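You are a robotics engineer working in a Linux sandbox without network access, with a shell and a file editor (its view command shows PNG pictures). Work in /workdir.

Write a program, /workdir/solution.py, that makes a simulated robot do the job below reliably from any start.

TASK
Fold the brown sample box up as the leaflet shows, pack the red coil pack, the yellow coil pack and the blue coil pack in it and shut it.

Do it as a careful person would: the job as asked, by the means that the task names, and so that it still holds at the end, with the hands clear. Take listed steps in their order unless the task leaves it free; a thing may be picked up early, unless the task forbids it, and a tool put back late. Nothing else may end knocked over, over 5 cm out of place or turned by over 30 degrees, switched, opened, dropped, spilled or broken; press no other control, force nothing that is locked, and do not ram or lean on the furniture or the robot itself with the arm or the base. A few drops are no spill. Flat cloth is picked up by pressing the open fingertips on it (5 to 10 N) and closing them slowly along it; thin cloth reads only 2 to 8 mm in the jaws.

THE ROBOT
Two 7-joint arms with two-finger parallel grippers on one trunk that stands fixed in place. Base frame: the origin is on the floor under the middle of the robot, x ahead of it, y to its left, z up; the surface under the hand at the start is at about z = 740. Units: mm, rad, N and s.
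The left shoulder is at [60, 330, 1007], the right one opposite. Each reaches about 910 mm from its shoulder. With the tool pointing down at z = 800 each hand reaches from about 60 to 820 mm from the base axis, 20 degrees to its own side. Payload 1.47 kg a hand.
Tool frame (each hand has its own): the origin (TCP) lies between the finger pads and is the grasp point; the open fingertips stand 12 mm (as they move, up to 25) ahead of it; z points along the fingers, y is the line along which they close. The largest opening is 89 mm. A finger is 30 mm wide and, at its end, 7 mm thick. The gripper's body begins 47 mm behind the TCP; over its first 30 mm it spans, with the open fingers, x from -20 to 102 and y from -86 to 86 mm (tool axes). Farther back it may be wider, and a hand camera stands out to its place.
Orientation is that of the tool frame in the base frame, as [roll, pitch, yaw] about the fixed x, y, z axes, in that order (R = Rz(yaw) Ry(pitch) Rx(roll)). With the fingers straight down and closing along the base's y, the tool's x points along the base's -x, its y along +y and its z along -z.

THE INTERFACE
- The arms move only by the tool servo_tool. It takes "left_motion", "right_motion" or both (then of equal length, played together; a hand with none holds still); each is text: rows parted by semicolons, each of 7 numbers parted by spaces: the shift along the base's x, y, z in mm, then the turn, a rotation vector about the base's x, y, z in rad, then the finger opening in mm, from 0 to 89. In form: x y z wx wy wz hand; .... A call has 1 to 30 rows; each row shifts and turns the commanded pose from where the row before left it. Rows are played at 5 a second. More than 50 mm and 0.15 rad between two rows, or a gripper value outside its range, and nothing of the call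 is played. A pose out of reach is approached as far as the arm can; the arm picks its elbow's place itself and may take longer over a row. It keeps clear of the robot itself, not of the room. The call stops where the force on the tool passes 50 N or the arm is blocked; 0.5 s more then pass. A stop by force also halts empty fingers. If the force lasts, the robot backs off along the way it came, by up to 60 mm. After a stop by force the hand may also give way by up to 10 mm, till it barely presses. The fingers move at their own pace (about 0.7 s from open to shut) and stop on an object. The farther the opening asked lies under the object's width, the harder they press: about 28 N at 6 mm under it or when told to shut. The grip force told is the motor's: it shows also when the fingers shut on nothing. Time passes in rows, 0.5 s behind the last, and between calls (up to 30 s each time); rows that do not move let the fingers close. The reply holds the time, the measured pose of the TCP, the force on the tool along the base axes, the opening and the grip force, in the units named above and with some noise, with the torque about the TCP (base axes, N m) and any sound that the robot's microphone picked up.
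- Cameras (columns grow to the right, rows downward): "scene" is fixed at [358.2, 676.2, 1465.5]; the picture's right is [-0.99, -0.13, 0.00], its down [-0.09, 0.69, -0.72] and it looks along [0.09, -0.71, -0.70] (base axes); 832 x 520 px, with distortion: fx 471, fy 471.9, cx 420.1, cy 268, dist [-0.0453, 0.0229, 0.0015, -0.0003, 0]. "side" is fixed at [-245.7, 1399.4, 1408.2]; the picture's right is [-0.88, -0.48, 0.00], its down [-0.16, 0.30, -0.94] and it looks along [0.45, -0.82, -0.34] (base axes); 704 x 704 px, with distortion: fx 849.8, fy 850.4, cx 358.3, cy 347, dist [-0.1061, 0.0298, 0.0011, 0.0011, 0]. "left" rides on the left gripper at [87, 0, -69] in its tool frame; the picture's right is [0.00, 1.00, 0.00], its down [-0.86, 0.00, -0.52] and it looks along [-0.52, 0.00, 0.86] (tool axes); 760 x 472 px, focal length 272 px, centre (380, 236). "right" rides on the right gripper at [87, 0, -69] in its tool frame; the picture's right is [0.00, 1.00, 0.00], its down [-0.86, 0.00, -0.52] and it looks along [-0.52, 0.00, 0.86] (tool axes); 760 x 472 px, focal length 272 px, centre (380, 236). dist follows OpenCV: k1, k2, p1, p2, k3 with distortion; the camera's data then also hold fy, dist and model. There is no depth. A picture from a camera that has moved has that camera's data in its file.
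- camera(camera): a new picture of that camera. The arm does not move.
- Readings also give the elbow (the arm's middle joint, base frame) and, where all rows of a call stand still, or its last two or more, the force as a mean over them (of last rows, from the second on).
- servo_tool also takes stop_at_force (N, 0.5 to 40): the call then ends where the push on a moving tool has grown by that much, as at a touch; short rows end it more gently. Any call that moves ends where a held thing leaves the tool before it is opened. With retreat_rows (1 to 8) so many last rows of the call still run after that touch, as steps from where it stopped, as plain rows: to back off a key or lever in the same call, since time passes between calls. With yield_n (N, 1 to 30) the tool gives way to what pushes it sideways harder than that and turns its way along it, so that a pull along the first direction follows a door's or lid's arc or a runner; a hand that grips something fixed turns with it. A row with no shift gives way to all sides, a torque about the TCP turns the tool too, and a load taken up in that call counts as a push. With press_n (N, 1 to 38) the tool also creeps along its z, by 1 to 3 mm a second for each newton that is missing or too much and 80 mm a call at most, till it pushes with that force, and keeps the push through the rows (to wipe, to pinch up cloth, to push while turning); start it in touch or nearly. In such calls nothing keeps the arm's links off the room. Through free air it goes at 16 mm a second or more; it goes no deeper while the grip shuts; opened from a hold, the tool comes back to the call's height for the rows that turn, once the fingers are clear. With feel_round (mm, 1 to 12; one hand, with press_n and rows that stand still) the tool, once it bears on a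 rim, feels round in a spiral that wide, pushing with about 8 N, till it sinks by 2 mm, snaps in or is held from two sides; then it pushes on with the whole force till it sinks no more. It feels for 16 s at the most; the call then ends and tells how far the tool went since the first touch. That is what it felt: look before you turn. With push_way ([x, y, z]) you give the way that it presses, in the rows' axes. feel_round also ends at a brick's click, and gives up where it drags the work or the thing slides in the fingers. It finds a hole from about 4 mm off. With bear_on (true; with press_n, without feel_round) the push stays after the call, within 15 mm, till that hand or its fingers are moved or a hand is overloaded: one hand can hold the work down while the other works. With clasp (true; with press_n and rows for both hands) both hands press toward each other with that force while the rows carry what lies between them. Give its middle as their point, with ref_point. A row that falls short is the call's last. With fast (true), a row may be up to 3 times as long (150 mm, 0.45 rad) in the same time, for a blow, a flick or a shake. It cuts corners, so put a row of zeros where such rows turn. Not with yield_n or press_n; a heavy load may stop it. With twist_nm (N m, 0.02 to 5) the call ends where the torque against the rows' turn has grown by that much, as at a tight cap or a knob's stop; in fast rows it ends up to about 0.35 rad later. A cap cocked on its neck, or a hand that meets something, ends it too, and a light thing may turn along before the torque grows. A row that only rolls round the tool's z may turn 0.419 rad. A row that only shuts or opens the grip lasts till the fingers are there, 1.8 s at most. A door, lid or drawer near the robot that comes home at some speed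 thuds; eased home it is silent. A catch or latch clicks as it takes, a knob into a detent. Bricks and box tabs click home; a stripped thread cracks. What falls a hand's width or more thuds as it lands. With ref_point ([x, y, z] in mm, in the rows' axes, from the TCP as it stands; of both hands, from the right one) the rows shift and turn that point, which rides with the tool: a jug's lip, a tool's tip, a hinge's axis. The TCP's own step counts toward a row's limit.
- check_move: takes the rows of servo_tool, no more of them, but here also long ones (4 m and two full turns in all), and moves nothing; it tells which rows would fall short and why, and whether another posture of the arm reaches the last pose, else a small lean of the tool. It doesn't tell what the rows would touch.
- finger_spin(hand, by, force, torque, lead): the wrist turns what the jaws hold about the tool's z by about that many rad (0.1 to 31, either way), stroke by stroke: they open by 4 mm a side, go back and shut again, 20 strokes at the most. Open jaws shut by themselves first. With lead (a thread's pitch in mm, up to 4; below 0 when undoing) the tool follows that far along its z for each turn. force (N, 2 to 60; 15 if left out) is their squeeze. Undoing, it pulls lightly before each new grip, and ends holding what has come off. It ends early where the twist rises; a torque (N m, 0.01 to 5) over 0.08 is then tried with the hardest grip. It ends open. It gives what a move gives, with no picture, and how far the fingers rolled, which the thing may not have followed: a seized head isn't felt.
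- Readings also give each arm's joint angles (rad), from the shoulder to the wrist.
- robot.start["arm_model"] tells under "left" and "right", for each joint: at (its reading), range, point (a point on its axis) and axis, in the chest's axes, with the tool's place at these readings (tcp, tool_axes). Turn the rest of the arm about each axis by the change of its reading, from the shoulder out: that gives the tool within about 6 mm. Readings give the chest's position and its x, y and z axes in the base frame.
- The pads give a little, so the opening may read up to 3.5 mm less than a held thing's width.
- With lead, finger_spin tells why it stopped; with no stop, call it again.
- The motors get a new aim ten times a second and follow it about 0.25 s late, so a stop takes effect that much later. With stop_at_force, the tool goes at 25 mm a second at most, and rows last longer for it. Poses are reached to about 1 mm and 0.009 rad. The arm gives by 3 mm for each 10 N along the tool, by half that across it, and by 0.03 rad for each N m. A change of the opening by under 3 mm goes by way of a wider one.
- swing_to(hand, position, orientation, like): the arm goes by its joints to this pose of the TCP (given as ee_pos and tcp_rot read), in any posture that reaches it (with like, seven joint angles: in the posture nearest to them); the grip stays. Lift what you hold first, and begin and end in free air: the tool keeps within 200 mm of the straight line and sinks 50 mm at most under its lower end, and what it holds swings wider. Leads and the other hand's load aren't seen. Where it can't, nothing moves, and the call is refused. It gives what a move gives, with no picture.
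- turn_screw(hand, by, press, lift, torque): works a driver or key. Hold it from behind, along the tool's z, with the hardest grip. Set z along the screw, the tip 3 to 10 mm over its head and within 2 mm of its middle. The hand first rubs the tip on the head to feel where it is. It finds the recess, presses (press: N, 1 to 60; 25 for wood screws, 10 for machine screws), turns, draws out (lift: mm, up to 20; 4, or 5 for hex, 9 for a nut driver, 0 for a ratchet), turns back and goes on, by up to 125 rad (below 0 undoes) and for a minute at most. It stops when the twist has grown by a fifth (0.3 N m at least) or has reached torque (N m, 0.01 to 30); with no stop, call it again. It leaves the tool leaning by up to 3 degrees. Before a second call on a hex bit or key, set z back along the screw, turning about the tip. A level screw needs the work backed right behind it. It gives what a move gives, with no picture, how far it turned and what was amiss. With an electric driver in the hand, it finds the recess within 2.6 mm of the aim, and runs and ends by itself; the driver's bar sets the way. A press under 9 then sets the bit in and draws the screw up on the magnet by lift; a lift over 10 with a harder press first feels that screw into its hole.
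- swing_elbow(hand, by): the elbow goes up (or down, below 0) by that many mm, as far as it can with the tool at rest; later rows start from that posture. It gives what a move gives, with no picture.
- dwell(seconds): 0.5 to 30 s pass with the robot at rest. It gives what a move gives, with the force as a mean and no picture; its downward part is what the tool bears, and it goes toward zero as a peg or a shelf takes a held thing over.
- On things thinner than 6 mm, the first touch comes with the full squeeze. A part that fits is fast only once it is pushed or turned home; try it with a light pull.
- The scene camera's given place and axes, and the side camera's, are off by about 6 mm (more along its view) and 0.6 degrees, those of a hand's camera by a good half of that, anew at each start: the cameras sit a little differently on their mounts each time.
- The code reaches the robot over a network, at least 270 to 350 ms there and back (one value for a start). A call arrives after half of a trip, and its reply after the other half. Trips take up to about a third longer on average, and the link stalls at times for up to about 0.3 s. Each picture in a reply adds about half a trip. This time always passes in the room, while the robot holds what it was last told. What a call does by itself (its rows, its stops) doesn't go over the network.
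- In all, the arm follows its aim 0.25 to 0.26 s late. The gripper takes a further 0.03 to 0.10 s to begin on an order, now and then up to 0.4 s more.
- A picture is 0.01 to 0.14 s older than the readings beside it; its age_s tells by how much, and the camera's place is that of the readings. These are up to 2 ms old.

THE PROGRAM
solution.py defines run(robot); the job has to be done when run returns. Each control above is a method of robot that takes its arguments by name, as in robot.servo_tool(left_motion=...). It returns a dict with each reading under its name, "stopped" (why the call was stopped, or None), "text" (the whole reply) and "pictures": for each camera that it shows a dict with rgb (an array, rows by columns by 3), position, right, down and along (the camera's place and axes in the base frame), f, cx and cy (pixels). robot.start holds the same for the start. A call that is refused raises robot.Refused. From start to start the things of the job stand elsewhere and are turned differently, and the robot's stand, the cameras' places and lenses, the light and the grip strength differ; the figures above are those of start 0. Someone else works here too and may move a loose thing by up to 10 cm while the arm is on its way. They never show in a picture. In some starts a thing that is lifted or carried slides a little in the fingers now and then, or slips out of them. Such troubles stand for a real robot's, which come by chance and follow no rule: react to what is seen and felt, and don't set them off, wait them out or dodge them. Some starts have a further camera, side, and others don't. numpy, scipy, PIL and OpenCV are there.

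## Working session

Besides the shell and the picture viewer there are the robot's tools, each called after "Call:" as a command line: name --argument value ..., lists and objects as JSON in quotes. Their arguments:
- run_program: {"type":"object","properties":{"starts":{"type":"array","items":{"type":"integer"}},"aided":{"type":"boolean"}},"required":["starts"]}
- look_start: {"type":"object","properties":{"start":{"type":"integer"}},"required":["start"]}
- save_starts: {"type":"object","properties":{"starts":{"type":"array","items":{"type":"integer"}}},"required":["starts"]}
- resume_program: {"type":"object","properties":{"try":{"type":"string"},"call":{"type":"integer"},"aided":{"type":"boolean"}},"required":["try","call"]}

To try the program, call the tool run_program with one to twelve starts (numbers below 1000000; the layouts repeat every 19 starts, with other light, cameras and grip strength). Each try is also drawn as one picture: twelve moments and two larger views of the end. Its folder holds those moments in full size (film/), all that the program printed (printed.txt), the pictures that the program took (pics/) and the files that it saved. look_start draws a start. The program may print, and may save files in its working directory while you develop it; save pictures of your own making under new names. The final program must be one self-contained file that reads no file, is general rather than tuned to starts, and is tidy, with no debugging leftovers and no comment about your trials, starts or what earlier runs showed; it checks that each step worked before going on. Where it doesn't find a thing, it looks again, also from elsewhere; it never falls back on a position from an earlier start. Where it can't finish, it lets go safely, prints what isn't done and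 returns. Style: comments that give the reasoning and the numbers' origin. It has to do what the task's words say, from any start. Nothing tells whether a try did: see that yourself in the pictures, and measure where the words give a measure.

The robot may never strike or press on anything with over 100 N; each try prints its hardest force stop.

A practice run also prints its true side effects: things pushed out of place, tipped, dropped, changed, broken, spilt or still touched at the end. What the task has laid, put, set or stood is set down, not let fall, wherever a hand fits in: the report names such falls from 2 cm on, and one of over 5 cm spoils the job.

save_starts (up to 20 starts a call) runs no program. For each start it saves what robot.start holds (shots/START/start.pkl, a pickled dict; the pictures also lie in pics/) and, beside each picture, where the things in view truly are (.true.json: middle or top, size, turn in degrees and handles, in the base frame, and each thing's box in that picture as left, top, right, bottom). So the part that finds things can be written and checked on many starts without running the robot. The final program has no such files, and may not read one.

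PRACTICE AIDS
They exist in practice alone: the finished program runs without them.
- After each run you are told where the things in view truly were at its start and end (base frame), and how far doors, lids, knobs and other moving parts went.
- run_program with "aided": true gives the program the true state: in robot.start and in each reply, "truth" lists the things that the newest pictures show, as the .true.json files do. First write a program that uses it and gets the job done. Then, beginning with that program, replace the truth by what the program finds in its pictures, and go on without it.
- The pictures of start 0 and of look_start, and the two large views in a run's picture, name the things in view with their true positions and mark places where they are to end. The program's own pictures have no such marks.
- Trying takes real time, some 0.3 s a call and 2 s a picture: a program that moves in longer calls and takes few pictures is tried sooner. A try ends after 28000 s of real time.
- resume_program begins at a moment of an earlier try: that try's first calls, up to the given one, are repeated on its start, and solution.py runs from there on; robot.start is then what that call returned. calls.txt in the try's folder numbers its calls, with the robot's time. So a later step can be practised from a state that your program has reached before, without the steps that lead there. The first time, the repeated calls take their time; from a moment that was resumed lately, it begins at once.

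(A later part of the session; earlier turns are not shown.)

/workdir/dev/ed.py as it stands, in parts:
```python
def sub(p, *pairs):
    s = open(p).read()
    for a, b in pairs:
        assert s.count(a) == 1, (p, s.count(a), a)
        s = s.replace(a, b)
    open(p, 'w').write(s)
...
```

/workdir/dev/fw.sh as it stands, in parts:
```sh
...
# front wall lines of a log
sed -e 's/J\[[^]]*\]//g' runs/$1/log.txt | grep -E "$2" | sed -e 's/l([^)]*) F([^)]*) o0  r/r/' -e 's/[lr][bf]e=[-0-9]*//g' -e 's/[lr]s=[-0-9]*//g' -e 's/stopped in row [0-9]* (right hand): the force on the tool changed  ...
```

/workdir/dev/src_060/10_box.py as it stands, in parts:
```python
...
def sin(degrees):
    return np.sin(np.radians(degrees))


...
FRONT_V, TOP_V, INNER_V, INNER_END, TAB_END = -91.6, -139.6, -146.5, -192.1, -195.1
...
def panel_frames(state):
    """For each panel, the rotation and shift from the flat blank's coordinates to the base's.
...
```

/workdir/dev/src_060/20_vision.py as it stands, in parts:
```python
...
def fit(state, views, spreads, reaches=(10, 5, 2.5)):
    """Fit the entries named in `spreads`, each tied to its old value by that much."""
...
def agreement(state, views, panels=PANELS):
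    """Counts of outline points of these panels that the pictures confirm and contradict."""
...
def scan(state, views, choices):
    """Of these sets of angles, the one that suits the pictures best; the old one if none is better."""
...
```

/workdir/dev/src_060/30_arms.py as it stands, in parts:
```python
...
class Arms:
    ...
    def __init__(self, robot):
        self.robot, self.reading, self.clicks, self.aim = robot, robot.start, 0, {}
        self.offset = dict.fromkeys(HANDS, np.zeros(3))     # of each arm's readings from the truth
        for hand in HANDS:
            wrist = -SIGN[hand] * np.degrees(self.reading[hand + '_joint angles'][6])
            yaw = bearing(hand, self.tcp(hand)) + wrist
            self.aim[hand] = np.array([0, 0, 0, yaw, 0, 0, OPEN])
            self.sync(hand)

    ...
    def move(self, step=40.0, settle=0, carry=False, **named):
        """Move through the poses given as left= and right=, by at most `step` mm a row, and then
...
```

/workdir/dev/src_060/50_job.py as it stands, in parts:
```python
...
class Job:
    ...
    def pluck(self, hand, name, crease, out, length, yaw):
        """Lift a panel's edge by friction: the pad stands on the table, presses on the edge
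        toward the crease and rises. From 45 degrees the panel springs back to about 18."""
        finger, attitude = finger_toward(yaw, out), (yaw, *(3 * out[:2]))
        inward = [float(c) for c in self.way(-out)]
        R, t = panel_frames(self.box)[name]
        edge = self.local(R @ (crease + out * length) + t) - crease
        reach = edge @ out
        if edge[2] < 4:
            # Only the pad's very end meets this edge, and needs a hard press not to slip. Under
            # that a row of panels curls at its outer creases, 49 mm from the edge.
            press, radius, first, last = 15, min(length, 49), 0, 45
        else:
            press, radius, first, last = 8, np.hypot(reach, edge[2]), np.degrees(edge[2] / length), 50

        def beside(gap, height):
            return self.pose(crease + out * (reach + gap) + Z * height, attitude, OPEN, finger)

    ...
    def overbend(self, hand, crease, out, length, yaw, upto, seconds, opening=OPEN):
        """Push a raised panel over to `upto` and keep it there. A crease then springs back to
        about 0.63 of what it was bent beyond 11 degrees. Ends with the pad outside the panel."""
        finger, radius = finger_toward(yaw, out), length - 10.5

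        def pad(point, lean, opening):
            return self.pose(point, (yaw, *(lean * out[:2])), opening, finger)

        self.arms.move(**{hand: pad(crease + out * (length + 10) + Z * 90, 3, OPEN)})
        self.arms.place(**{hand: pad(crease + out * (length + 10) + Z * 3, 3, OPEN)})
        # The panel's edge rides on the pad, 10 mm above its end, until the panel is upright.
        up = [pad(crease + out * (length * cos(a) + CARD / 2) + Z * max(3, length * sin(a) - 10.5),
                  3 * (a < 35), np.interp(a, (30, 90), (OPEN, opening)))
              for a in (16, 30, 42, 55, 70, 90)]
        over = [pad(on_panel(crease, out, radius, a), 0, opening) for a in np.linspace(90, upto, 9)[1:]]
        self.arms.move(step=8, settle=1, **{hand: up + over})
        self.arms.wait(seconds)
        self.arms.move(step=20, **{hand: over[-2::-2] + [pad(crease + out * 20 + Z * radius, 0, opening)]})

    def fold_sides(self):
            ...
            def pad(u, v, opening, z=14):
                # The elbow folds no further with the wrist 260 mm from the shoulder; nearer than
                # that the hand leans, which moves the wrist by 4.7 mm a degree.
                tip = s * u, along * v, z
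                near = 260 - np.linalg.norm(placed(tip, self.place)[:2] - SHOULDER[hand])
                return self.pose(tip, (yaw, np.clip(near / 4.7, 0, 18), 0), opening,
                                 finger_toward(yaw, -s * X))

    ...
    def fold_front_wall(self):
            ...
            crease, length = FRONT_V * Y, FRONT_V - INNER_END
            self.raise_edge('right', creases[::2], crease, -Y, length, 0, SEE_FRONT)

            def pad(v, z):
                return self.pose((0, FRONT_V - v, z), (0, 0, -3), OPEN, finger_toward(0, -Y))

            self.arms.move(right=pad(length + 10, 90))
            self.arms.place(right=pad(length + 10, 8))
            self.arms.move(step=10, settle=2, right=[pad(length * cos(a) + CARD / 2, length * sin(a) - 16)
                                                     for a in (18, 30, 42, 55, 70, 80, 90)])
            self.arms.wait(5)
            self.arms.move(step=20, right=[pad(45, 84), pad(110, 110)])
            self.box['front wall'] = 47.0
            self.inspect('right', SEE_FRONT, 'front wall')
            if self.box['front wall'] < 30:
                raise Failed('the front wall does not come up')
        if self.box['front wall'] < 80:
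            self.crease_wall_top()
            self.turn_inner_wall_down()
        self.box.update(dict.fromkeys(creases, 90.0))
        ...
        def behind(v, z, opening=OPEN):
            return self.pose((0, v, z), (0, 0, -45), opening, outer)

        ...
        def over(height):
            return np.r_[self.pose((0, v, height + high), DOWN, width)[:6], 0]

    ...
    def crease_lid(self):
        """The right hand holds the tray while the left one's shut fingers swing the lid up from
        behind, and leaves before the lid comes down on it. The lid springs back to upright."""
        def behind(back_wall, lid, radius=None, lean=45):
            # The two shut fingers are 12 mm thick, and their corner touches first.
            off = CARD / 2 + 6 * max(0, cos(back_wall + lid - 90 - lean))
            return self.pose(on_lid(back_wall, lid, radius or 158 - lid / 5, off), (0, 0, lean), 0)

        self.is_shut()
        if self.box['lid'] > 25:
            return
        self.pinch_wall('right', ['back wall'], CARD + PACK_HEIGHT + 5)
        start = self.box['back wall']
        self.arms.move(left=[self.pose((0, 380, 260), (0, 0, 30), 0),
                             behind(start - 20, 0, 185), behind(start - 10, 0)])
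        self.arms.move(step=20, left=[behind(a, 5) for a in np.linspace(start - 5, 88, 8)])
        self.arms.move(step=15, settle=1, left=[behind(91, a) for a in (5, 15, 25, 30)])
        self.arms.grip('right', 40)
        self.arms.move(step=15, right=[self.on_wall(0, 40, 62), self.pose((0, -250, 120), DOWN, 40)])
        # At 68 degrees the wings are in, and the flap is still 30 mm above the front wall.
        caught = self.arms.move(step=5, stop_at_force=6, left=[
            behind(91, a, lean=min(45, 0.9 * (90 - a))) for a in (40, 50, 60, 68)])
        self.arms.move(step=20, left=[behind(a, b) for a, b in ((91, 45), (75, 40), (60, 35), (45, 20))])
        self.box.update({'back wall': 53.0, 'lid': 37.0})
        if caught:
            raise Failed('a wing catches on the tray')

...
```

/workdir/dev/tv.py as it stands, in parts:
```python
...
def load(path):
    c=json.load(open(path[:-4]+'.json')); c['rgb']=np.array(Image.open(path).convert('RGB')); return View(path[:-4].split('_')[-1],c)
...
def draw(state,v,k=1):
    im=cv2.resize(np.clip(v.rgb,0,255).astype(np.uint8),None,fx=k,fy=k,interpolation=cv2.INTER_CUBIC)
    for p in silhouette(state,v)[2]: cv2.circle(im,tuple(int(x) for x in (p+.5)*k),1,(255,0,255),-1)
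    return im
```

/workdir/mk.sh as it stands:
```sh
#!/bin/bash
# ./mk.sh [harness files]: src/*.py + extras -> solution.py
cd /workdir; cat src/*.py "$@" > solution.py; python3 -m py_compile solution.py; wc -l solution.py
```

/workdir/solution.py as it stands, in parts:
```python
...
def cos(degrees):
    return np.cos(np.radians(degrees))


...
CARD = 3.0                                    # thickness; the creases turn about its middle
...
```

```bash
cd /workdir; cp dev/solution_060.py solution.py; d=$(ls -d runs/*_start626 | tail -1); echo $d; sed -e 's/J\[[^]]*\]//g' $d/log.txt | awk '/fold_ears/{f=1} f' | grep -E "pluck|rise|brace|LOOK|FAILED|hold" | tail -n +3 | head -60 | sed -e 's/[lr][bf]e=[-0-9]*//g' -e 's/[lr]s=[0-9]*//g' | cut -c1-170
```

```text
runs/061_start626
  129 t261 hold_floor:941 l(-0.1,25.5,9.6) F(0.9,-1.9,32.9) o0  r(-1.0,-88.8,114.4) F(-0.0,0.5,0.3) o89  |       
  130 t263 unhold:935 l(-10.4,27.0,23.1) F(-0.2,0.1,0.4) o0  |       
  131 t264 unhold:937 l(-10.4,27.2,80.7) F(0.1,0.9,0.1) o0  |       
LOOK 134 t265 rl (381.4 128.8 -1.2) (360, 10) err u-0.0 v2.2 yaw-0.2  |      
  135 t268 hold:911 l(-0.6,60.7,44.2) F(0.8,0.1,-1.5) o0  |       
  136 t271 hold:912 l(1.3,60.0,10.0) F(-0.3,-1.0,1.3) o0  |       ! stopped in row 11 (left hand): the force on the tool changed by as much as was asked; the commanded po
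  137 t272 hold:915 l(1.4,60.5,9.3) F(-9.4,-1.4,31.9) o0  |       
  138 t274 hold:918 l(1.4,60.5,9.3) F(-6.5,0.1,31.1) o0  |       
LOOK 140 t278 r (381.3 129.3 -1.0) (230, 1) err u-0.9 v2.7 yaw-0.0 fw=0.4 iw=3.1 |      
  141 t280 brace:930 l(2.1,60.0,9.3) F(-5.7,2.2,31.7) o0  |       
  142 t281 brace:930 l(2.1,60.0,9.3) F(-5.5,2.3,31.3) o0  |       
  143 t282 brace:930 l(2.1,59.9,9.3) F(-4.1,4.7,32.4) o0  |       
  144 t283 pluck:1082 l(2.1,59.9,9.3) F(-5.5,4.0,31.6) o0  r(0.4,-150.0,94.9) F(1.0,0.8,0.1) o89  |       
  145 t285 pluck:1083 l(2.2,59.8,9.3) F(-4.9,3.6,31.9) o0  r(0.6,-148.4,15.5) F(-1.7,0.6,-0.4) o89  |       
  146 t286 pluck:1083 l(2.2,59.8,9.3) F(-5.4,3.7,30.4) o0  r(-0.0,-153.7,14.6) F(0.7,-1.1,-0.8) o89  |       
  147 t288 pluck:1083 l(2.4,59.8,9.3) F(-5.3,2.7,31.6) o0  r(-0.5,-153.1,13.8) F(0.0,-0.1,0.5) o89  |       
  148 t290 pluck:1084 l(2.4,59.8,9.3) F(-5.6,3.0,30.5) o0  r(0.3,-155.4,2.6) F(-0.6,-0.2,3.3) o89  |       
  149 t291 pluck:1089 l(2.5,59.7,9.3) F(-4.9,3.4,31.1) o0  r(0.4,-150.6,2.1) F(0.5,-3.6,5.6) o89  |       
  150 t293 rise:1077 l(2.6,60.0,9.3) F(-4.7,4.2,30.1) o0  r(0.6,-149.4,7.5) F(-0.1,-14.6,0.5) o89  | iw=3       wt=3 
  151 t296 rise:1077 l(2.9,60.1,9.2) F(-4.2,4.2,31.0) o0  r(0.4,-132.4,39.9) F(-0.8,-9.3,5.1) o89  | iw=31       wt=19 
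  152 t298 pluck:1095 l(2.9,60.0,9.3) F(-3.8,4.8,30.8) o0  r(-0.8,-156.3,38.7) F(-0.3,0.2,0.1) o88  | iw=10       wt=4 
LOOK 154 t300 r (382.1 129.2 -1.2) (234, 3) err u-0.8 v1.8 yaw-0.2 fw=2.8 iw=9.4 | iw=10       wt=4
  155 t302 pluck:1082 l(1.9,60.0,9.2) F(-5.2,5.3,31.3) o0  r(0.3,-152.7,89.5) F(0.2,-0.3,0.0) o88  | iw=10       wt=4 
  156 t303 pluck:1083 l(2.0,59.9,9.3) F(-6.5,3.9,32.0) o0  r(0.5,-151.4,9.4) F(-0.8,-0.1,0.8) o88  | iw=10       wt=4 
  157 t305 pluck:1083 l(2.0,59.9,9.3) F(-3.9,4.3,30.6) o0  r(-0.1,-151.5,15.5) F(0.1,1.4,0.0) o88  | iw=10       wt=4 
  158 t306 pluck:1083 l(2.1,59.9,9.3) F(-4.7,3.3,32.2) o0  r(0.0,-152.4,14.7) F(-0.2,-0.2,-0.3) o88  | iw=10       wt=4 
  159 t308 pluck:1084 l(2.1,59.8,9.3) F(-4.2,3.3,30.1) o0  r(-1.1,-154.2,4.1) F(-0.4,0.5,0.2) o88  | iw=10       wt=4 
  160 t310 pluck:1089 l(2.2,59.8,9.3) F(-3.9,3.5,30.9) o0  r(-0.2,-147.9,2.6) F(-0.2,-4.0,2.6) o89  | iw=11       wt=5 
  161 t312 rise:1077 l(2.2,59.8,9.3) F(-3.9,3.4,31.6) o0  r(-0.4,-144.5,11.6) F(0.1,-7.5,1.2) o89  | iw=17       wt=10 
  162 t316 rise:1077 l(2.3,59.8,9.3) F(-4.1,2.8,31.5) o0  r(-0.5,-103.1,67.3) F(1.3,-2.9,0.4) o89  | fw=33 iw=28       wt=18 
  163 t318 pluck:1095 l(2.4,60.0,9.2) F(-4.5,3.3,31.7) o0  r(-0.4,-160.1,67.7) F(0.0,-0.1,0.6) o88  | fw=11 iw=11       wt=6 
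LOOK 165 t320 r (382.2 129.1 -1.3) (212, 1) err u-0.6 v2.3 yaw-0.3 fw=11.9 iw=13.2 | fw=11 iw=11       wt=6
LOOK 174 t341 r (383.1 129.2 -1.3) (165, 0) err u-0.6 v2.6 yaw-0.3 fw=44.1 | fw=41 iw=12       wt=7
LOOK 216 t419 r (382.8 128.7 -1.7) (180, 0) err u-0.8 v2.3 yaw0.3 fw=89.5 | fw=90 iw=99       wt=80
  223 t432 unhold:935 l(-3.7,59.9,26.6) F(0.7,-0.6,-1.1) o0  | fw=89 iw=85       wt=94 
  224 t433 unhold:937 l(-3.8,59.7,79.1) F(-0.1,-0.1,0.1) o0  | fw=89 iw=85       wt=94 
LOOK 226 t435 r (382.8 129.1 -1.8) (232, 0) err u-0.9 v2.7 yaw0.2 fw=89.2 | fw=89 iw=85       wt=94
```

```bash
cd /workdir; cat dev/tv.py | head -40; ls runs/060_start626/pics | grep -E "^(1[4-9]|2[0-9]|3[0-2])[0-9].*png" | tr '\n' ' '; ls runs/061_start626/*.pkl | tr '\n' ' '
```

```text
import sys,json,glob,pickle,time
from PIL import Image
exec(''.join(open(f).read() for f in sorted(glob.glob('/workdir/src/[12]*.py'))))
def load(path):
    c=json.load(open(path[:-4]+'.json')); c['rgb']=np.array(Image.open(path).convert('RGB')); return View(path[:-4].split('_')[-1],c)
def truth(s):
    T={}
    for f in glob.glob(f'/workdir/shots/{s}/pics/*.true.json'):
        for t in json.load(open(f))['things']: T[t['name'].replace('brown sample box','box').replace('box ','')]=t
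    return T
def draw(state,v,k=1):
    im=cv2.resize(np.clip(v.rgb,0,255).astype(np.uint8),None,fx=k,fy=k,interpolation=cv2.INTER_CUBIC)
    for p in silhouette(state,v)[2]: cv2.circle(im,tuple(int(x) for x in (p+.5)*k),1,(255,0,255),-1)
    return im
145_right.png 148_right.png 157_right.png 168_right.png 173_right.png 174_left.png 181_right.png 192_right.png 203_right.png 215_right.png 227_right.png 239_right.png 251_right.png 263_right.png 264_left.png 270_right.png 284_right.png 295_right.png 308_right.png 320_right.png runs/061_start626/box_024.pkl runs/061_start626/box_027.pkl runs/061_start626/box_045.pkl runs/061_start626/box_052.pkl runs/061_start626/box_058.pkl runs/061_start626/box_069.pkl runs/061_start626/box_078.pkl runs/061_start626/box_081.pkl runs/061_start626/box_083.pkl runs/061_start626/box_100.pkl runs/061_start626/box_109.pkl runs/061_start626/box_112.pkl runs/061_start626/box_120.pkl runs/061_start626/box_128.pkl runs/061_start626/box_134.pkl runs/061_start626/box_140.pkl runs/061_start626/box_154.pkl runs/061_start626/box_165.pkl runs/061_start626/box_174.pkl runs/061_start626/box_216.pkl runs/061_start626/box_226.pkl 
```

```bash
cd /workdir; python3 - <<'E'
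exec(open('dev/tv.py').read())
box=pickle.load(open('runs/061_start626/box_140.pkl','rb')); box['table']=cv2.imread('runs/061_start626/table.png',0)//255
ims=[]
for n in (181,192,203,215,227,239,251,270,284,295,308,320)+tuple(int(f.split('/')[-1][:3]) for f in sorted(glob.glob('runs/060_start626/pics/3[3-9]*_right.png')))[:6]:
    v=load('runs/060_start626/pics/%03d_right.png'%n); views=[v]
    sp={'x':10,'y':10,'yaw':3}; cr=('front wall','inner wall')
    exp=b=fit(box,views,sp,(12,6))
    for name in cr: b=scan(b,views,[{name:a} for a in np.arange(0,91,5.)])
    fits=[fit(g,views,{**sp,**dict.fromkeys(cr,8)}) for g in (exp,b)]
    c=[agreement(f,views) for f in fits]; box=fits[int(np.argmax([a-b for a,b in c]))]
    R,t=panel_frames(box)['inner wall']; e=R@(0,INNER_END,0)+t
    print(n,c,np.round([box[k] for k in ('x','y','yaw','front wall','inner wall')],1),'edge z %.1f'%(e[2]-740))
    ims.append(cv2.resize(draw(box,v),None,fx=.5,fy=.5))
Image.fromarray(np.vstack([np.hstack(ims[0:3]),np.hstack([ims[4],ims[6],ims[11]])])).save('dev/p626.png')
E
```

```text
181 [(195, 12), (195, 12)] [381.1 127.9  -0.7  -0.6   0.9] edge z -0.3
192 [(196, 12), (196, 12)] [381.3 127.8  -0.8  -0.8   1.4] edge z -0.3
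203 [(194, 11), (193, 10)] [ 3.816e+02  1.276e+02 -8.000e-01 -3.000e-01  4.000e-01] edge z -0.3
215 [(184, 9), (184, 9)] [ 3.817e+02  1.272e+02 -1.000e+00 -1.000e-01  4.000e-01] edge z 0.1
227 [(198, 12), (198, 12)] [ 3.824e+02  1.270e+02 -1.000e+00  1.000e-01 -0.000e+00] edge z 0.2
239 [(188, 12), (188, 12)] [ 3.826e+02  1.268e+02 -1.100e+00  2.000e-01 -1.100e+00] edge z -0.6
251 [(197, 10), (197, 10)] [382.6 127.   -1.2   0.4  -0.7] edge z 0.2
270 [(196, 11), (195, 11)] [ 3.819e+02  1.267e+02 -1.300e+00  1.000e-01  1.000e-01] edge z 0.2
284 [(202, 12), (202, 12)] [ 3.823e+02  1.265e+02 -1.400e+00  0.000e+00  2.000e-01] edge z 0.3
295 [(199, 11), (200, 11)] [382.8 126.3  -1.4   0.9  -1.3] edge z 0.5
308 [(196, 12), (196, 12)] [383.3 126.3  -1.6   0.6  -1.2] edge z 0.1
320 [(193, 10), (192, 9)] [383.5 125.9  -1.7   0.8  -1.6] edge z 0.1
332 [(193, 10), (193, 10)] [383.8 125.8  -1.7   1.   -1.2] edge z 0.7
343 [(196, 12), (185, 12)] [ 3.841e+02  1.257e+02 -1.800e+00  1.100e+01 -3.000e-01] edge z 18.9
355 [(177, 20), (175, 20)] [384.1 126.1  -1.9  12.3  -3.3] edge z 18.8
363 [(191, 12), (191, 12)] [384.4 125.4  -1.9  11.5  -1.4] edge z 19.0
372 [(172, 13), (176, 13)] [385.1 126.7  -2.   47.1   5.1] edge z 76.9
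```

View /workdir/dev/p626.png

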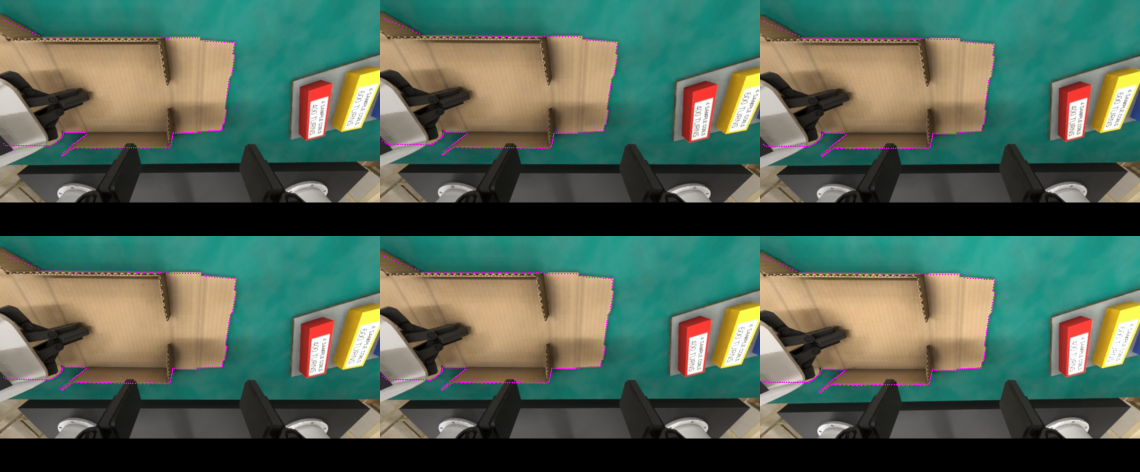

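```bash
cd /workdir; python3 - <<'E'
import re,glob,numpy as np
s=lambda a:np.sin(np.radians(a))
first=[];sec=[];single={}
for f in sorted(glob.glob('runs/0[4-6]*/log.txt')):
    seq=[]
    for l in open(f):
        m=re.match(r'LOOK.* fw=([-0-9.]+) iw=([-0-9.]+) \|',l)
        if m:
            a,b=map(float,m.groups()); seq.append((round(54.9*s(a)+45.6*s(a+b),1),a))
        m=re.match(r'LOOK[^=]* (rs|ls|rw|lw|flap)=([-0-9.]+) \|',l)
        if m and float(m.group(2))<11: single.setdefault(m.group(1),[]).append(float(m.group(2)))
    if seq:
        first.append(seq[0][0]); sec+= [h for h,a in seq[1:] if a<11]
        if len(seq)>3: print(f,[(float(h),a) for h,a in seq])
print('flat',np.sort(first)); print('later',np.sort(sec))
for k,v in single.items(): print(k,len(v),np.sort(v)[-12:])
E
```

```text
runs/056_start549/log.txt [(4.4, 0.9), (3.3, 0.8), (13.7, 3.3), (32.7, 13.1)]
flat [0.4 0.7 1.  1.  1.  1.  1.  1.  1.1 1.1 1.2 1.3 1.3 1.4 1.4 1.5 1.5 1.6
 1.7 1.7 1.8 1.8 1.8 1.8 1.9 1.9 2.  2.  2.1 2.1 2.1 2.2 2.2 2.2 2.4 2.5
 2.5 2.5 2.5 2.6 2.7 2.8 2.9 3.  3.  3.  3.  3.2 3.2 4.4]
later [ 3.3 10.9 10.9 11.  11.2 11.4 11.6 11.7 11.8 12.  12.  12.2 12.3 12.3
 12.4 12.5 12.5 12.6 12.6 12.8 12.9 13.  13.1 13.1 13.1 13.1 13.2 13.2
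 13.3 13.4 13.4 13.4 13.4 13.5 13.5 13.5 13.6 13.7 13.8 13.8 13.8 13.9
 13.9 14.  14.  14.1 14.2 14.4 14.6 14.6 14.7]
rs 52 [0.4 0.5 0.5 0.5 0.5 0.5 0.6 0.6 0.7 0.9 1.5 1.7]
ls 51 [0.4 0.4 0.4 0.4 0.5 0.5 0.6 0.7 0.7 0.8 0.8 0.9]
rw 30 [0.2 0.3 0.3 0.3 0.4 0.4 0.4 0.4 0.5 0.5 0.7 1. ]
lw 35 [0.  0.1 0.1 0.2 0.2 0.3 0.3 0.4 0.5 0.5 0.9 8.6]
flap 31 [-3.3 -3.3 -3.1 -3.  -2.9 -2.9 -2.9 -2.8 -2.8 -2.6 -2.5 -1.7]
```

```bash
cd /workdir; python3 - <<'E'
exec(open('dev/ed.py').read())
sub('src/50_job.py',("""        if edge[2] < 4:
""","""        if edge[2] < length * sin(4.8):       # flat, within twice the error of a measured angle
"""))
E
./mk.sh; sed -n '1125p;1217p;1389p' solution.py; python3 - <<'E'
import os; os.chdir('/workdir')
exec(open('dev/ed.py').read())
sub('src/50_job.py',
("""        self.arms.move(step=20, **{hand: over[-2::-2] + [pad(crease + out * 20 + Z * radius, 0, opening)]})
""","""        outside = pad(crease + out * 20 + Z * radius, 0, opening)
        self.arms.move(step=20, **{hand: over[-2::-2] + [outside]})
"""),
("""            self.arms.move(step=10, settle=2, right=[pad(length * cos(a) + CARD / 2, length * sin(a) - 16)
                                                     for a in (18, 30, 42, 55, 70, 80, 90)])
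""","""            self.arms.move(step=10, settle=2, right=[
                pad(length * cos(a) + CARD / 2, length * sin(a) - 16)
                for a in (18, 30, 42, 55, 70, 80, 90)])
"""),
("""        self.arms.move(step=20, left=[behind(a, b) for a, b in ((91, 45), (75, 40), (60, 35), (45, 20))])
""","""        self.arms.move(step=20, left=[
            behind(a, b) for a, b in ((91, 45), (75, 40), (60, 35), (45, 20))])
"""))
sub('src/30_arms.py',("# of each arm's readings from the truth","# what each arm's readings are off by"))
E
./mk.sh; diff dev/solution_060.py solution.py; cp solution.py dev/solution_062.py; cp -r src dev/src_062
```

```text
1643 solution.py
        self.arms.move(step=20, **{hand: over[-2::-2] + [pad(crease + out * 20 + Z * radius, 0, opening)]})
            self.arms.move(step=10, settle=2, right=[pad(length * cos(a) + CARD / 2, length * sin(a) - 16)
            self.arms.move(step=20, settle=2, left=[self.on_wall(a, 0) for a in np.linspace(tilt, 0, 12)])
1646 solution.py
511c511
<         self.offset = dict.fromkeys(HANDS, np.zeros(3))     # of each arm's readings from the truth
---
>         self.offset = dict.fromkeys(HANDS, np.zeros(3))     # what each arm's readings are off by
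1065c1065
<         if edge[2] < 4:
---
>         if edge[2] < length * sin(4.8):       # flat, within twice the error of a measured angle
1125c1125,1126
<         self.arms.move(step=20, **{hand: over[-2::-2] + [pad(crease + out * 20 + Z * radius, 0, opening)]})
---
>         outside = pad(crease + out * 20 + Z * radius, 0, opening)
>         self.arms.move(step=20, **{hand: over[-2::-2] + [outside]})
1217,1218c1218,1220
<             self.arms.move(step=10, settle=2, right=[pad(length * cos(a) + CARD / 2, length * sin(a) - 16)
<                                                      for a in (18, 30, 42, 55, 70, 80, 90)])
---
>             self.arms.move(step=10, settle=2, right=[
>                 pad(length * cos(a) + CARD / 2, length * sin(a) - 16)
>                 for a in (18, 30, 42, 55, 70, 80, 90)])
1563c1565,1566
<         self.arms.move(step=20, left=[behind(a, b) for a, b in ((91, 45), (75, 40), (60, 35), (45, 20))])
---
>         self.arms.move(step=20, left=[
>             behind(a, b) for a, b in ((91, 45), (75, 40), (60, 35), (45, 20))])
```

Call:
run_program --starts '[633,634,635,636,637,638,639,640,641,642,643,645]'

```text
start 633: the program ran to its end; ended at 1021 s after 494 calls; force stops 0; side effects: none; picture: runs/062_start633/film.png
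truly, at the start (base frame, mm): brown sample box middle [419.0, 110.0, 741.0], turned -14.0 degrees; red coil pack middle [522.0, -280.0, 757.0], turned 45.0 degrees; brown sample box inside top [419.0, 111.0, 743.0], turned -14.0 degrees; yellow coil pack middle [477.0, -232.0, 757.0], turned 40.0 degrees; blue coil pack middle [432.0, -184.0, 757.0], turned 44.0 degrees; brown sample box right side middle [526.0, 83.0, 741.0], turned to 0.0 degrees (shut 90.0, open 0.0); brown sample box front wall middle [391.0, -3.0, 741.0], turned to -0.0 degrees (shut 90.0, open 0.0); brown sample box right front ear middle [497.0, -31.0, 741.0], turned to -0.0 degrees (shut 90.0, open 0.0); brown sample box wall top middle [384.0, -29.0, 741.0], turned to -0.0 degrees (shut 90.0, open 0.0); sample board middle [477.0, -232.0, 743.0], turned 43.0 degrees; brown sample box inner wall middle [377.0, -55.0, 741.0], turned to 0.0 degrees (shut 90.0, open 0.0); brown sample box back wall middle [447.0, 222.0, 741.0], turned to -0.0 degrees (shut 90.0, open 0.0); brown sample box right back ear middle [554.0, 195.0, 741.0], turned to 0.0 degrees (shut 90.0, open 0.0); brown sample box left side middle [311.0, 137.0, 741.0], turned to 0.0 degrees (shut 90.0, open 0.0); brown sample box left front ear middle [283.0, 23.0, 741.0], turned to -0.0 degrees (shut 90.0, open 0.0); brown sample box left back ear middle [340.0, 248.0, 741.0], turned to 0.0 degrees (shut 90.0, open 0.0)
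truly, at the end (base frame, mm): brown sample box middle [415.0, 128.0, 741.0], turned -1.0 degrees; red coil pack middle [416.0, 80.0, 754.0], turned 180.0 degrees; brown sample box inside top [415.0, 130.0, 743.0], turned -1.0 degrees; yellow coil pack middle [416.0, 132.0, 754.0], turned 179.0 degrees; blue coil pack middle [418.0, 186.0, 754.0], turned 179.0 degrees; brown sample box wall top middle [414.0, 40.0, 790.0], turned to 88.6 degrees (shut 90.0, open 0.0); brown sample box front wall middle [414.0, 36.0, 766.0], turned to 89.4 degrees (shut 90.0, open 0.0); brown sample box inner wall middle [414.0, 43.0, 766.0], turned to 90.6 degrees (shut 90.0, open 0.0); brown sample box lid flap middle [414.0, 48.0, 763.0], turned to 85.0 degrees (shut 90.0, open 0.0); brown sample box right front ear middle [471.0, 39.0, 766.0], turned to 89.6 degrees (shut 90.0, open 0.0); brown sample box left front ear middle [357.0, 41.0, 765.0], turned to 89.6 degrees (shut 90.0, open 0.0); brown sample box lid middle [415.0, 135.0, 786.0], turned to 94.7 degrees (shut 90.0, open 0.0); brown sample box right side middle [502.0, 127.0, 766.0], turned to 89.7 degrees (shut 90.0, open 0.0); brown sample box right lid wing middle [497.0, 131.0, 767.0], turned to 88.9 degrees (shut 90.0, open 0.0); brown sample box left side middle [329.0, 130.0, 766.0], turned to 91.0 degrees (shut 90.0, open 0.0); brown sample box left lid wing middle [334.0, 134.0, 767.0], turned to 91.6 degrees (shut 90.0, open 0.0)
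truly, parts that move: brown sample box right side turns from 90 (shut) to 0 (open) degrees: 0 at the start, 0 to 151.9 on the way, 89.7 at the end; brown sample box front wall turns from 90 (shut) to 0 (open) degrees: -0 at the start, -0.1 to 90.5 on the way, 89.4 at the end; brown sample box right front ear turns from 90 (shut) to 0 (open) degrees: -0 at the start, -49.2 to 140.9 on the way, 89.6 at the end; brown sample box wall top turns from 90 (shut) to 0 (open) degrees: -0 at the start, -0 to 98.5 on the way, 88.6 at the end; brown sample box inner wall turns from 90 (shut) to 0 (open) degrees: 0 at the start, 0 to 109.2 on the way, 90.6 at the end; brown sample box back wall turns from 90 (shut) to 0 (open) degrees: -0 at the start, -0.3 to 90.5 on the way, 87.5 at the end; brown sample box right back ear turns from 90 (shut) to 0 (open) degrees: 0 at the start, -49.2 to 139.8 on the way, 89.4 at the end; brown sample box left side turns from 90 (shut) to 0 (open) degrees: 0 at the start, 0 to 157.6 on the way, 91 at the end
The box is folded, packed and shut.

start 634: the program ran to its end; ended at 1024 s after 512 calls; force stops 0; side effects: none; picture: runs/062_start634/film.png
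truly, at the start (base frame, mm): brown sample box middle [439.0, 64.0, 741.0], turned -12.0 degrees; red coil pack middle [600.0, -359.0, 757.0], turned -2.0 degrees; brown sample box inside top [439.0, 66.0, 743.0], turned -12.0 degrees; yellow coil pack middle [606.0, -293.0, 757.0], turned -7.0 degrees; blue coil pack middle [611.0, -228.0, 757.0], turned -3.0 degrees; brown sample box left side middle [330.0, 86.0, 741.0], turned to 0.0 degrees (shut 90.0, open 0.0); brown sample box front wall middle [415.0, -50.0, 741.0], turned to -0.0 degrees (shut 90.0, open 0.0); brown sample box left front ear middle [307.0, -29.0, 741.0], turned to -0.0 degrees (shut 90.0, open 0.0); brown sample box wall top middle [410.0, -76.0, 741.0], turned to -0.0 degrees (shut 90.0, open 0.0); brown sample box inner wall middle [404.0, -103.0, 741.0], turned to 0.0 degrees (shut 90.0, open 0.0); brown sample box right side middle [547.0, 41.0, 741.0], turned to 0.0 degrees (shut 90.0, open 0.0); brown sample box back wall middle [462.0, 177.0, 741.0], turned to -0.0 degrees (shut 90.0, open 0.0); brown sample box right front ear middle [523.0, -74.0, 741.0], turned to -0.0 degrees (shut 90.0, open 0.0); brown sample box left back ear middle [354.0, 199.0, 741.0], turned to 0.0 degrees (shut 90.0, open 0.0); sample board middle [606.0, -293.0, 743.0], turned -4.0 degrees; box leaflet middle [694.0, 94.0, 873.0], turned -96.0 degrees
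truly, at the end (base frame, mm): brown sample box middle [380.0, 143.0, 741.0], turned -2.0 degrees; red coil pack middle [379.0, 97.0, 754.0], turned -2.0 degrees; brown sample box inside top [381.0, 144.0, 743.0], turned -2.0 degrees; yellow coil pack middle [381.0, 150.0, 754.0], turned -2.0 degrees; blue coil pack middle [383.0, 202.0, 754.0], turned -2.0 degrees; brown sample box wall top middle [377.0, 54.0, 790.0], turned to 89.4 degrees (shut 90.0, open 0.0); brown sample box front wall middle [377.0, 51.0, 766.0], turned to 89.4 degrees (shut 90.0, open 0.0); brown sample box inner wall middle [377.0, 58.0, 766.0], turned to 89.8 degrees (shut 90.0, open 0.0); brown sample box lid flap middle [377.0, 62.0, 763.0], turned to 85.0 degrees (shut 90.0, open 0.0); brown sample box right front ear middle [434.0, 52.0, 766.0], turned to 89.6 degrees (shut 90.0, open 0.0); brown sample box left front ear middle [320.0, 56.0, 766.0], turned to 89.6 degrees (shut 90.0, open 0.0); brown sample box lid middle [381.0, 150.0, 786.0], turned to 94.7 degrees (shut 90.0, open 0.0); brown sample box right side middle [467.0, 139.0, 766.0], turned to 89.6 degrees (shut 90.0, open 0.0); brown sample box right lid wing middle [463.0, 144.0, 767.0], turned to 89.1 degrees (shut 90.0, open 0.0); brown sample box left lid wing middle [300.0, 150.0, 767.0], turned to 92.3 degrees (shut 90.0, open 0.0); brown sample box left side middle [294.0, 146.0, 766.0], turned to 89.9 degrees (shut 90.0, open 0.0)
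truly, parts that move: brown sample box left side turns from 90 (shut) to 0 (open) degrees: 0 at the start, 0 to 157.5 on the way, 89.9 at the end; brown sample box front wall turns from 90 (shut) to 0 (open) degrees: -0 at the start, -0.1 to 90.6 on the way, 89.4 at the end; brown sample box left front ear turns from 90 (shut) to 0 (open) degrees: -0 at the start, -68.1 to 139.5 on the way, 89.6 at the end; brown sample box wall top turns from 90 (shut) to 0 (open) degrees: -0 at the start, -0 to 97.6 on the way, 89.4 at the end; brown sample box inner wall turns from 90 (shut) to 0 (open) degrees: 0 at the start, 0 to 109.6 on the way, 89.8 at the end; brown sample box right side turns from 90 (shut) to 0 (open) degrees: 0 at the start, 0 to 150.6 on the way, 89.6 at the end; brown sample box back wall turns from 90 (shut) to 0 (open) degrees: -0 at the start, -0.1 to 90.5 on the way, 87.5 at the end; brown sample box right front ear turns from 90 (shut) to 0 (open) degrees: -0 at the start, -43.9 to 139.6 on the way, 89.6 at the end
The box is folded, packed and shut.

start 635: the program ran to its end; ended at 958 s after 487 calls; force stops 0; side effects: none; picture: runs/062_start635/film.png
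truly, at the start (base frame, mm): brown sample box middle [465.0, 137.0, 741.0], turned -14.0 degrees; red coil pack middle [527.0, -228.0, 757.0], turned -111.0 degrees; brown sample box inside top [465.0, 138.0, 743.0], turned -14.0 degrees; yellow coil pack middle [588.0, -254.0, 757.0], turned -116.0 degrees; blue coil pack middle [649.0, -279.0, 757.0], turned -112.0 degrees; brown sample box front wall middle [438.0, 24.0, 741.0], turned to -0.0 degrees (shut 90.0, open 0.0); brown sample box wall top middle [431.0, -3.0, 741.0], turned to -0.0 degrees (shut 90.0, open 0.0); brown sample box right side middle [573.0, 111.0, 741.0], turned to 0.0 degrees (shut 90.0, open 0.0); brown sample box left side middle [357.0, 163.0, 741.0], turned to 0.0 degrees (shut 90.0, open 0.0); brown sample box inner wall middle [425.0, -29.0, 741.0], turned to 0.0 degrees (shut 90.0, open 0.0); brown sample box right front ear middle [545.0, -4.0, 741.0], turned to -0.0 degrees (shut 90.0, open 0.0); brown sample box left front ear middle [330.0, 48.0, 741.0], turned to -0.0 degrees (shut 90.0, open 0.0); brown sample box back wall middle [492.0, 249.0, 741.0], turned to -0.0 degrees (shut 90.0, open 0.0); box leaflet middle [730.0, 96.0, 873.0], turned -95.0 degrees; brown sample box right back ear middle [599.0, 223.0, 741.0], turned to 0.0 degrees (shut 90.0, open 0.0); brown sample box left back ear middle [385.0, 275.0, 741.0], turned to 0.0 degrees (shut 90.0, open 0.0)
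truly, at the end (base frame, mm): brown sample box middle [417.0, 131.0, 741.0], turned -1.0 degrees; red coil pack middle [419.0, 86.0, 754.0], turned -1.0 degrees; brown sample box inside top [417.0, 132.0, 743.0], turned -1.0 degrees; yellow coil pack middle [420.0, 136.0, 754.0], turned -1.0 degrees; blue coil pack middle [420.0, 190.0, 754.0], turned -1.0 degrees; brown sample box wall top middle [416.0, 42.0, 790.0], turned to 89.6 degrees (shut 90.0, open 0.0); brown sample box front wall middle [416.0, 39.0, 766.0], turned to 89.4 degrees (shut 90.0, open 0.0); brown sample box inner wall middle [416.0, 46.0, 766.0], turned to 89.5 degrees (shut 90.0, open 0.0); brown sample box lid flap middle [416.0, 51.0, 763.0], turned to 85.0 degrees (shut 90.0, open 0.0); brown sample box left front ear middle [359.0, 43.0, 766.0], turned to 89.6 degrees (shut 90.0, open 0.0); brown sample box right front ear middle [474.0, 42.0, 766.0], turned to 89.6 degrees (shut 90.0, open 0.0); brown sample box lid middle [417.0, 138.0, 786.0], turned to 94.7 degrees (shut 90.0, open 0.0); brown sample box left lid wing middle [336.0, 136.0, 767.0], turned to 92.4 degrees (shut 90.0, open 0.0); brown sample box left side middle [331.0, 132.0, 766.0], turned to 89.8 degrees (shut 90.0, open 0.0); brown sample box right side middle [504.0, 130.0, 766.0], turned to 89.7 degrees (shut 90.0, open 0.0); brown sample box right lid wing middle [499.0, 134.0, 767.0], turned to 90.4 degrees (shut 90.0, open 0.0)
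truly, parts that move: brown sample box front wall turns from 90 (shut) to 0 (open) degrees: -0 at the start, -0.1 to 90.5 on the way, 89.4 at the end; brown sample box wall top turns from 90 (shut) to 0 (open) degrees: -0 at the start, -0 to 98.1 on the way, 89.6 at the end; brown sample box right side turns from 90 (shut) to 0 (open) degrees: 0 at the start, 0 to 151.2 on the way, 89.7 at the end; brown sample box left side turns from 90 (shut) to 0 (open) degrees: 0 at the start, 0 to 156.5 on the way, 89.8 at the end; brown sample box inner wall turns from 90 (shut) to 0 (open) degrees: 0 at the start, 0 to 108.5 on the way, 89.5 at the end; brown sample box right front ear turns from 90 (shut) to 0 (open) degrees: -0 at the start, -46 to 140.9 on the way, 89.6 at the end; brown sample box left front ear turns from 90 (shut) to 0 (open) degrees: -0 at the start, -65 to 139 on the way, 89.6 at the end; brown sample box back wall turns from 90 (shut) to 0 (open) degrees: -0 at the start, -0.1 to 90.5 on the way, 87.5 at the end
The box is folded, packed and shut.

start 636: the program ran to its end; ended at 995 s after 489 calls; force stops 0; side effects: none; picture: runs/062_start636/film.png
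truly, at the start (base frame, mm): brown sample box middle [468.0, 164.0, 741.0], turned 15.0 degrees; red coil pack middle [562.0, -100.0, 757.0], turned -143.0 degrees; brown sample box inside top [467.0, 166.0, 743.0], turned 15.0 degrees; yellow coil pack middle [600.0, -154.0, 757.0], turned -148.0 degrees; blue coil pack middle [638.0, -208.0, 757.0], turned -144.0 degrees; brown sample box right back ear middle [546.0, 303.0, 741.0], turned to 0.0 degrees (shut 90.0, open 0.0); brown sample box right side middle [575.0, 192.0, 741.0], turned to 0.0 degrees (shut 90.0, open 0.0); box leaflet middle [809.0, 257.0, 873.0], turned -108.0 degrees; brown sample box right lid wing middle [507.0, 412.0, 741.0], turned to 0.0 degrees (shut 90.0, open 0.0); brown sample box back wall middle [439.0, 276.0, 741.0], turned to -0.0 degrees (shut 90.0, open 0.0); sample board middle [600.0, -154.0, 743.0], turned -145.0 degrees; brown sample box inner wall middle [510.0, -1.0, 741.0], turned to 0.0 degrees (shut 90.0, open 0.0); brown sample box left front ear middle [390.0, 23.0, 741.0], turned to -0.0 degrees (shut 90.0, open 0.0); brown sample box wall top middle [504.0, 26.0, 741.0], turned to -0.0 degrees (shut 90.0, open 0.0); brown sample box lid middle [411.0, 383.0, 741.0], turned to 0.0 degrees (shut 90.0, open 0.0); brown sample box right front ear middle [604.0, 78.0, 741.0], turned to -0.0 degrees (shut 90.0, open 0.0)
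truly, at the end (base frame, mm): brown sample box middle [458.0, 150.0, 741.0], turned -5.0 degrees; red coil pack middle [455.0, 103.0, 754.0], turned 175.0 degrees; brown sample box inside top [458.0, 152.0, 743.0], turned -5.0 degrees; yellow coil pack middle [459.0, 151.0, 754.0], turned 175.0 degrees; blue coil pack middle [457.0, 204.0, 754.0], turned -5.0 degrees; brown sample box wall top middle [450.0, 62.0, 790.0], turned to 89.6 degrees (shut 90.0, open 0.0); brown sample box front wall middle [450.0, 59.0, 766.0], turned to 89.4 degrees (shut 90.0, open 0.0); brown sample box inner wall middle [450.0, 66.0, 766.0], turned to 89.6 degrees (shut 90.0, open 0.0); brown sample box lid flap middle [451.0, 70.0, 763.0], turned to 85.0 degrees (shut 90.0, open 0.0); brown sample box left front ear middle [393.0, 67.0, 765.0], turned to 89.6 degrees (shut 90.0, open 0.0); brown sample box right front ear middle [507.0, 57.0, 766.0], turned to 89.6 degrees (shut 90.0, open 0.0); brown sample box lid middle [459.0, 157.0, 786.0], turned to 94.7 degrees (shut 90.0, open 0.0); brown sample box left side middle [372.0, 158.0, 766.0], turned to 90.2 degrees (shut 90.0, open 0.0); brown sample box left lid wing middle [378.0, 162.0, 767.0], turned to 91.8 degrees (shut 90.0, open 0.0); brown sample box right side middle [545.0, 142.0, 766.0], turned to 89.7 degrees (shut 90.0, open 0.0); brown sample box right lid wing middle [540.0, 147.0, 767.0], turned to 90.8 degrees (shut 90.0, open 0.0)
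truly, parts that move: brown sample box right back ear turns from 90 (shut) to 0 (open) degrees: 0 at the start, -39.9 to 137.7 on the way, 89.4 at the end; brown sample box right side turns from 90 (shut) to 0 (open) degrees: 0 at the start, 0 to 149.5 on the way, 89.7 at the end; brown sample box right lid wing turns from 90 (shut) to 0 (open) degrees: 0 at the start, 0 to 154.5 on the way, 90.8 at the end; brown sample box back wall turns from 90 (shut) to 0 (open) degrees: -0 at the start, -0.4 to 90.5 on the way, 87.5 at the end; brown sample box inner wall turns from 90 (shut) to 0 (open) degrees: 0 at the start, 0 to 105.5 on the way, 89.6 at the end; brown sample box left front ear turns from 90 (shut) to 0 (open) degrees: -0 at the start, -59.7 to 137.3 on the way, 89.6 at the end; brown sample box wall top turns from 90 (shut) to 0 (open) degrees: -0 at the start, -0 to 97.8 on the way, 89.6 at the end; brown sample box lid turns from 90 (shut) to 0 (open) degrees: 0 at the start, -1.2 to 94.7 on the way, 94.7 at the end
The box is folded, packed and shut.

start 637: the program ran to its end; ended at 1060 s after 508 calls; force stops 0; side effects: none; picture: runs/062_start637/film.png
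truly, at the start (base frame, mm): brown sample box middle [550.0, 43.0, 741.0], turned 29.0 degrees; red coil pack middle [444.0, -302.0, 757.0], turned -13.0 degrees; brown sample box inside top [549.0, 44.0, 743.0], turned 29.0 degrees; yellow coil pack middle [461.0, -238.0, 757.0], turned -18.0 degrees; blue coil pack middle [478.0, -175.0, 757.0], turned -14.0 degrees; brown sample box back wall middle [493.0, 144.0, 741.0], turned to -0.0 degrees (shut 90.0, open 0.0); brown sample box left back ear middle [397.0, 89.0, 741.0], turned to 0.0 degrees (shut 90.0, open 0.0); brown sample box left side middle [454.0, -11.0, 741.0], turned to 0.0 degrees (shut 90.0, open 0.0); brown sample box right back ear middle [590.0, 197.0, 741.0], turned to 0.0 degrees (shut 90.0, open 0.0); brown sample box right side middle [647.0, 97.0, 741.0], turned to 0.0 degrees (shut 90.0, open 0.0); brown sample box lid middle [439.0, 240.0, 741.0], turned to 0.0 degrees (shut 90.0, open 0.0); brown sample box left lid wing middle [350.0, 193.0, 741.0], turned to 0.0 degrees (shut 90.0, open 0.0); sample board middle [461.0, -238.0, 743.0], turned -15.0 degrees; brown sample box front wall middle [607.0, -58.0, 741.0], turned to -0.0 degrees (shut 90.0, open 0.0); brown sample box right lid wing middle [526.0, 292.0, 741.0], turned to 0.0 degrees (shut 90.0, open 0.0); brown sample box left front ear middle [511.0, -114.0, 741.0], turned to -0.0 degrees (shut 90.0, open 0.0)
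truly, at the end (base frame, mm): brown sample box middle [468.0, 125.0, 741.0], turned -2.0 degrees; red coil pack middle [466.0, 79.0, 754.0], turned -1.0 degrees; brown sample box inside top [468.0, 127.0, 743.0], turned -2.0 degrees; yellow coil pack middle [468.0, 132.0, 754.0], turned -1.0 degrees; blue coil pack middle [470.0, 185.0, 754.0], turned -1.0 degrees; brown sample box wall top middle [465.0, 37.0, 790.0], turned to 88.2 degrees (shut 90.0, open 0.0); brown sample box front wall middle [465.0, 34.0, 766.0], turned to 89.4 degrees (shut 90.0, open 0.0); brown sample box inner wall middle [465.0, 41.0, 766.0], turned to 90.9 degrees (shut 90.0, open 0.0); brown sample box lid flap middle [465.0, 45.0, 763.0], turned to 85.0 degrees (shut 90.0, open 0.0); brown sample box right front ear middle [523.0, 35.0, 766.0], turned to 89.6 degrees (shut 90.0, open 0.0); brown sample box left front ear middle [408.0, 39.0, 766.0], turned to 89.6 degrees (shut 90.0, open 0.0); brown sample box lid middle [468.0, 133.0, 786.0], turned to 94.7 degrees (shut 90.0, open 0.0); brown sample box right side middle [554.0, 123.0, 766.0], turned to 89.8 degrees (shut 90.0, open 0.0); brown sample box right lid wing middle [550.0, 128.0, 767.0], turned to 90.7 degrees (shut 90.0, open 0.0); brown sample box left side middle [381.0, 128.0, 766.0], turned to 89.9 degrees (shut 90.0, open 0.0); brown sample box left lid wing middle [387.0, 132.0, 767.0], turned to 91.4 degrees (shut 90.0, open 0.0)
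truly, parts that move: brown sample box back wall turns from 90 (shut) to 0 (open) degrees: -0 at the start, -0 to 90.5 on the way, 87.5 at the end; brown sample box left back ear turns from 90 (shut) to 0 (open) degrees: 0 at the start, -66.8 to 138.4 on the way, 89.4 at the end; brown sample box left side turns from 90 (shut) to 0 (open) degrees: 0 at the start, 0 to 157.1 on the way, 89.9 at the end; brown sample box right back ear turns from 90 (shut) to 0 (open) degrees: 0 at the start, -60.5 to 136.4 on the way, 89.4 at the end; brown sample box right side turns from 90 (shut) to 0 (open) degrees: 0 at the start, 0 to 155.2 on the way, 89.8 at the end; brown sample box lid turns from 90 (shut) to 0 (open) degrees: 0 at the start, -1.4 to 94.7 on the way, 94.7 at the end; brown sample box left lid wing turns from 90 (shut) to 0 (open) degrees: 0 at the start, 0 to 155.3 on the way, 91.4 at the end; brown sample box front wall turns from 90 (shut) to 0 (open) degrees: -0 at the start, -0.1 to 90.5 on the way, 89.4 at the end
The box is folded, packed and shut.

start 638: the program ran to its end; ended at 1087 s after 529 calls; force stops 0; side effects: none; picture: runs/062_start638/film.png
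truly, at the start (base frame, mm): brown sample box middle [488.0, 240.0, 741.0], turned 33.0 degrees; red coil pack middle [402.0, -134.0, 757.0], turned -123.0 degrees; brown sample box inside top [487.0, 242.0, 743.0], turned 33.0 degrees; yellow coil pack middle [456.0, -172.0, 757.0], turned -128.0 degrees; blue coil pack middle [510.0, -210.0, 757.0], turned -124.0 degrees; brown sample box back wall middle [425.0, 338.0, 741.0], turned to -0.0 degrees (shut 90.0, open 0.0); brown sample box left side middle [395.0, 181.0, 741.0], turned to 0.0 degrees (shut 90.0, open 0.0); brown sample box left back ear middle [333.0, 278.0, 741.0], turned to 0.0 degrees (shut 90.0, open 0.0); brown sample box right side middle [581.0, 300.0, 741.0], turned to 0.0 degrees (shut 90.0, open 0.0); brown sample box right back ear middle [519.0, 397.0, 741.0], turned to 0.0 degrees (shut 90.0, open 0.0); brown sample box front wall middle [550.0, 143.0, 741.0], turned to -0.0 degrees (shut 90.0, open 0.0); sample board middle [456.0, -172.0, 743.0], turned -125.0 degrees; brown sample box lid middle [366.0, 431.0, 741.0], turned to 0.0 degrees (shut 90.0, open 0.0); brown sample box wall top middle [565.0, 120.0, 741.0], turned to -0.0 degrees (shut 90.0, open 0.0); brown sample box left front ear middle [458.0, 82.0, 741.0], turned to -0.0 degrees (shut 90.0, open 0.0); brown sample box right front ear middle [644.0, 201.0, 741.0], turned to -0.0 degrees (shut 90.0, open 0.0)
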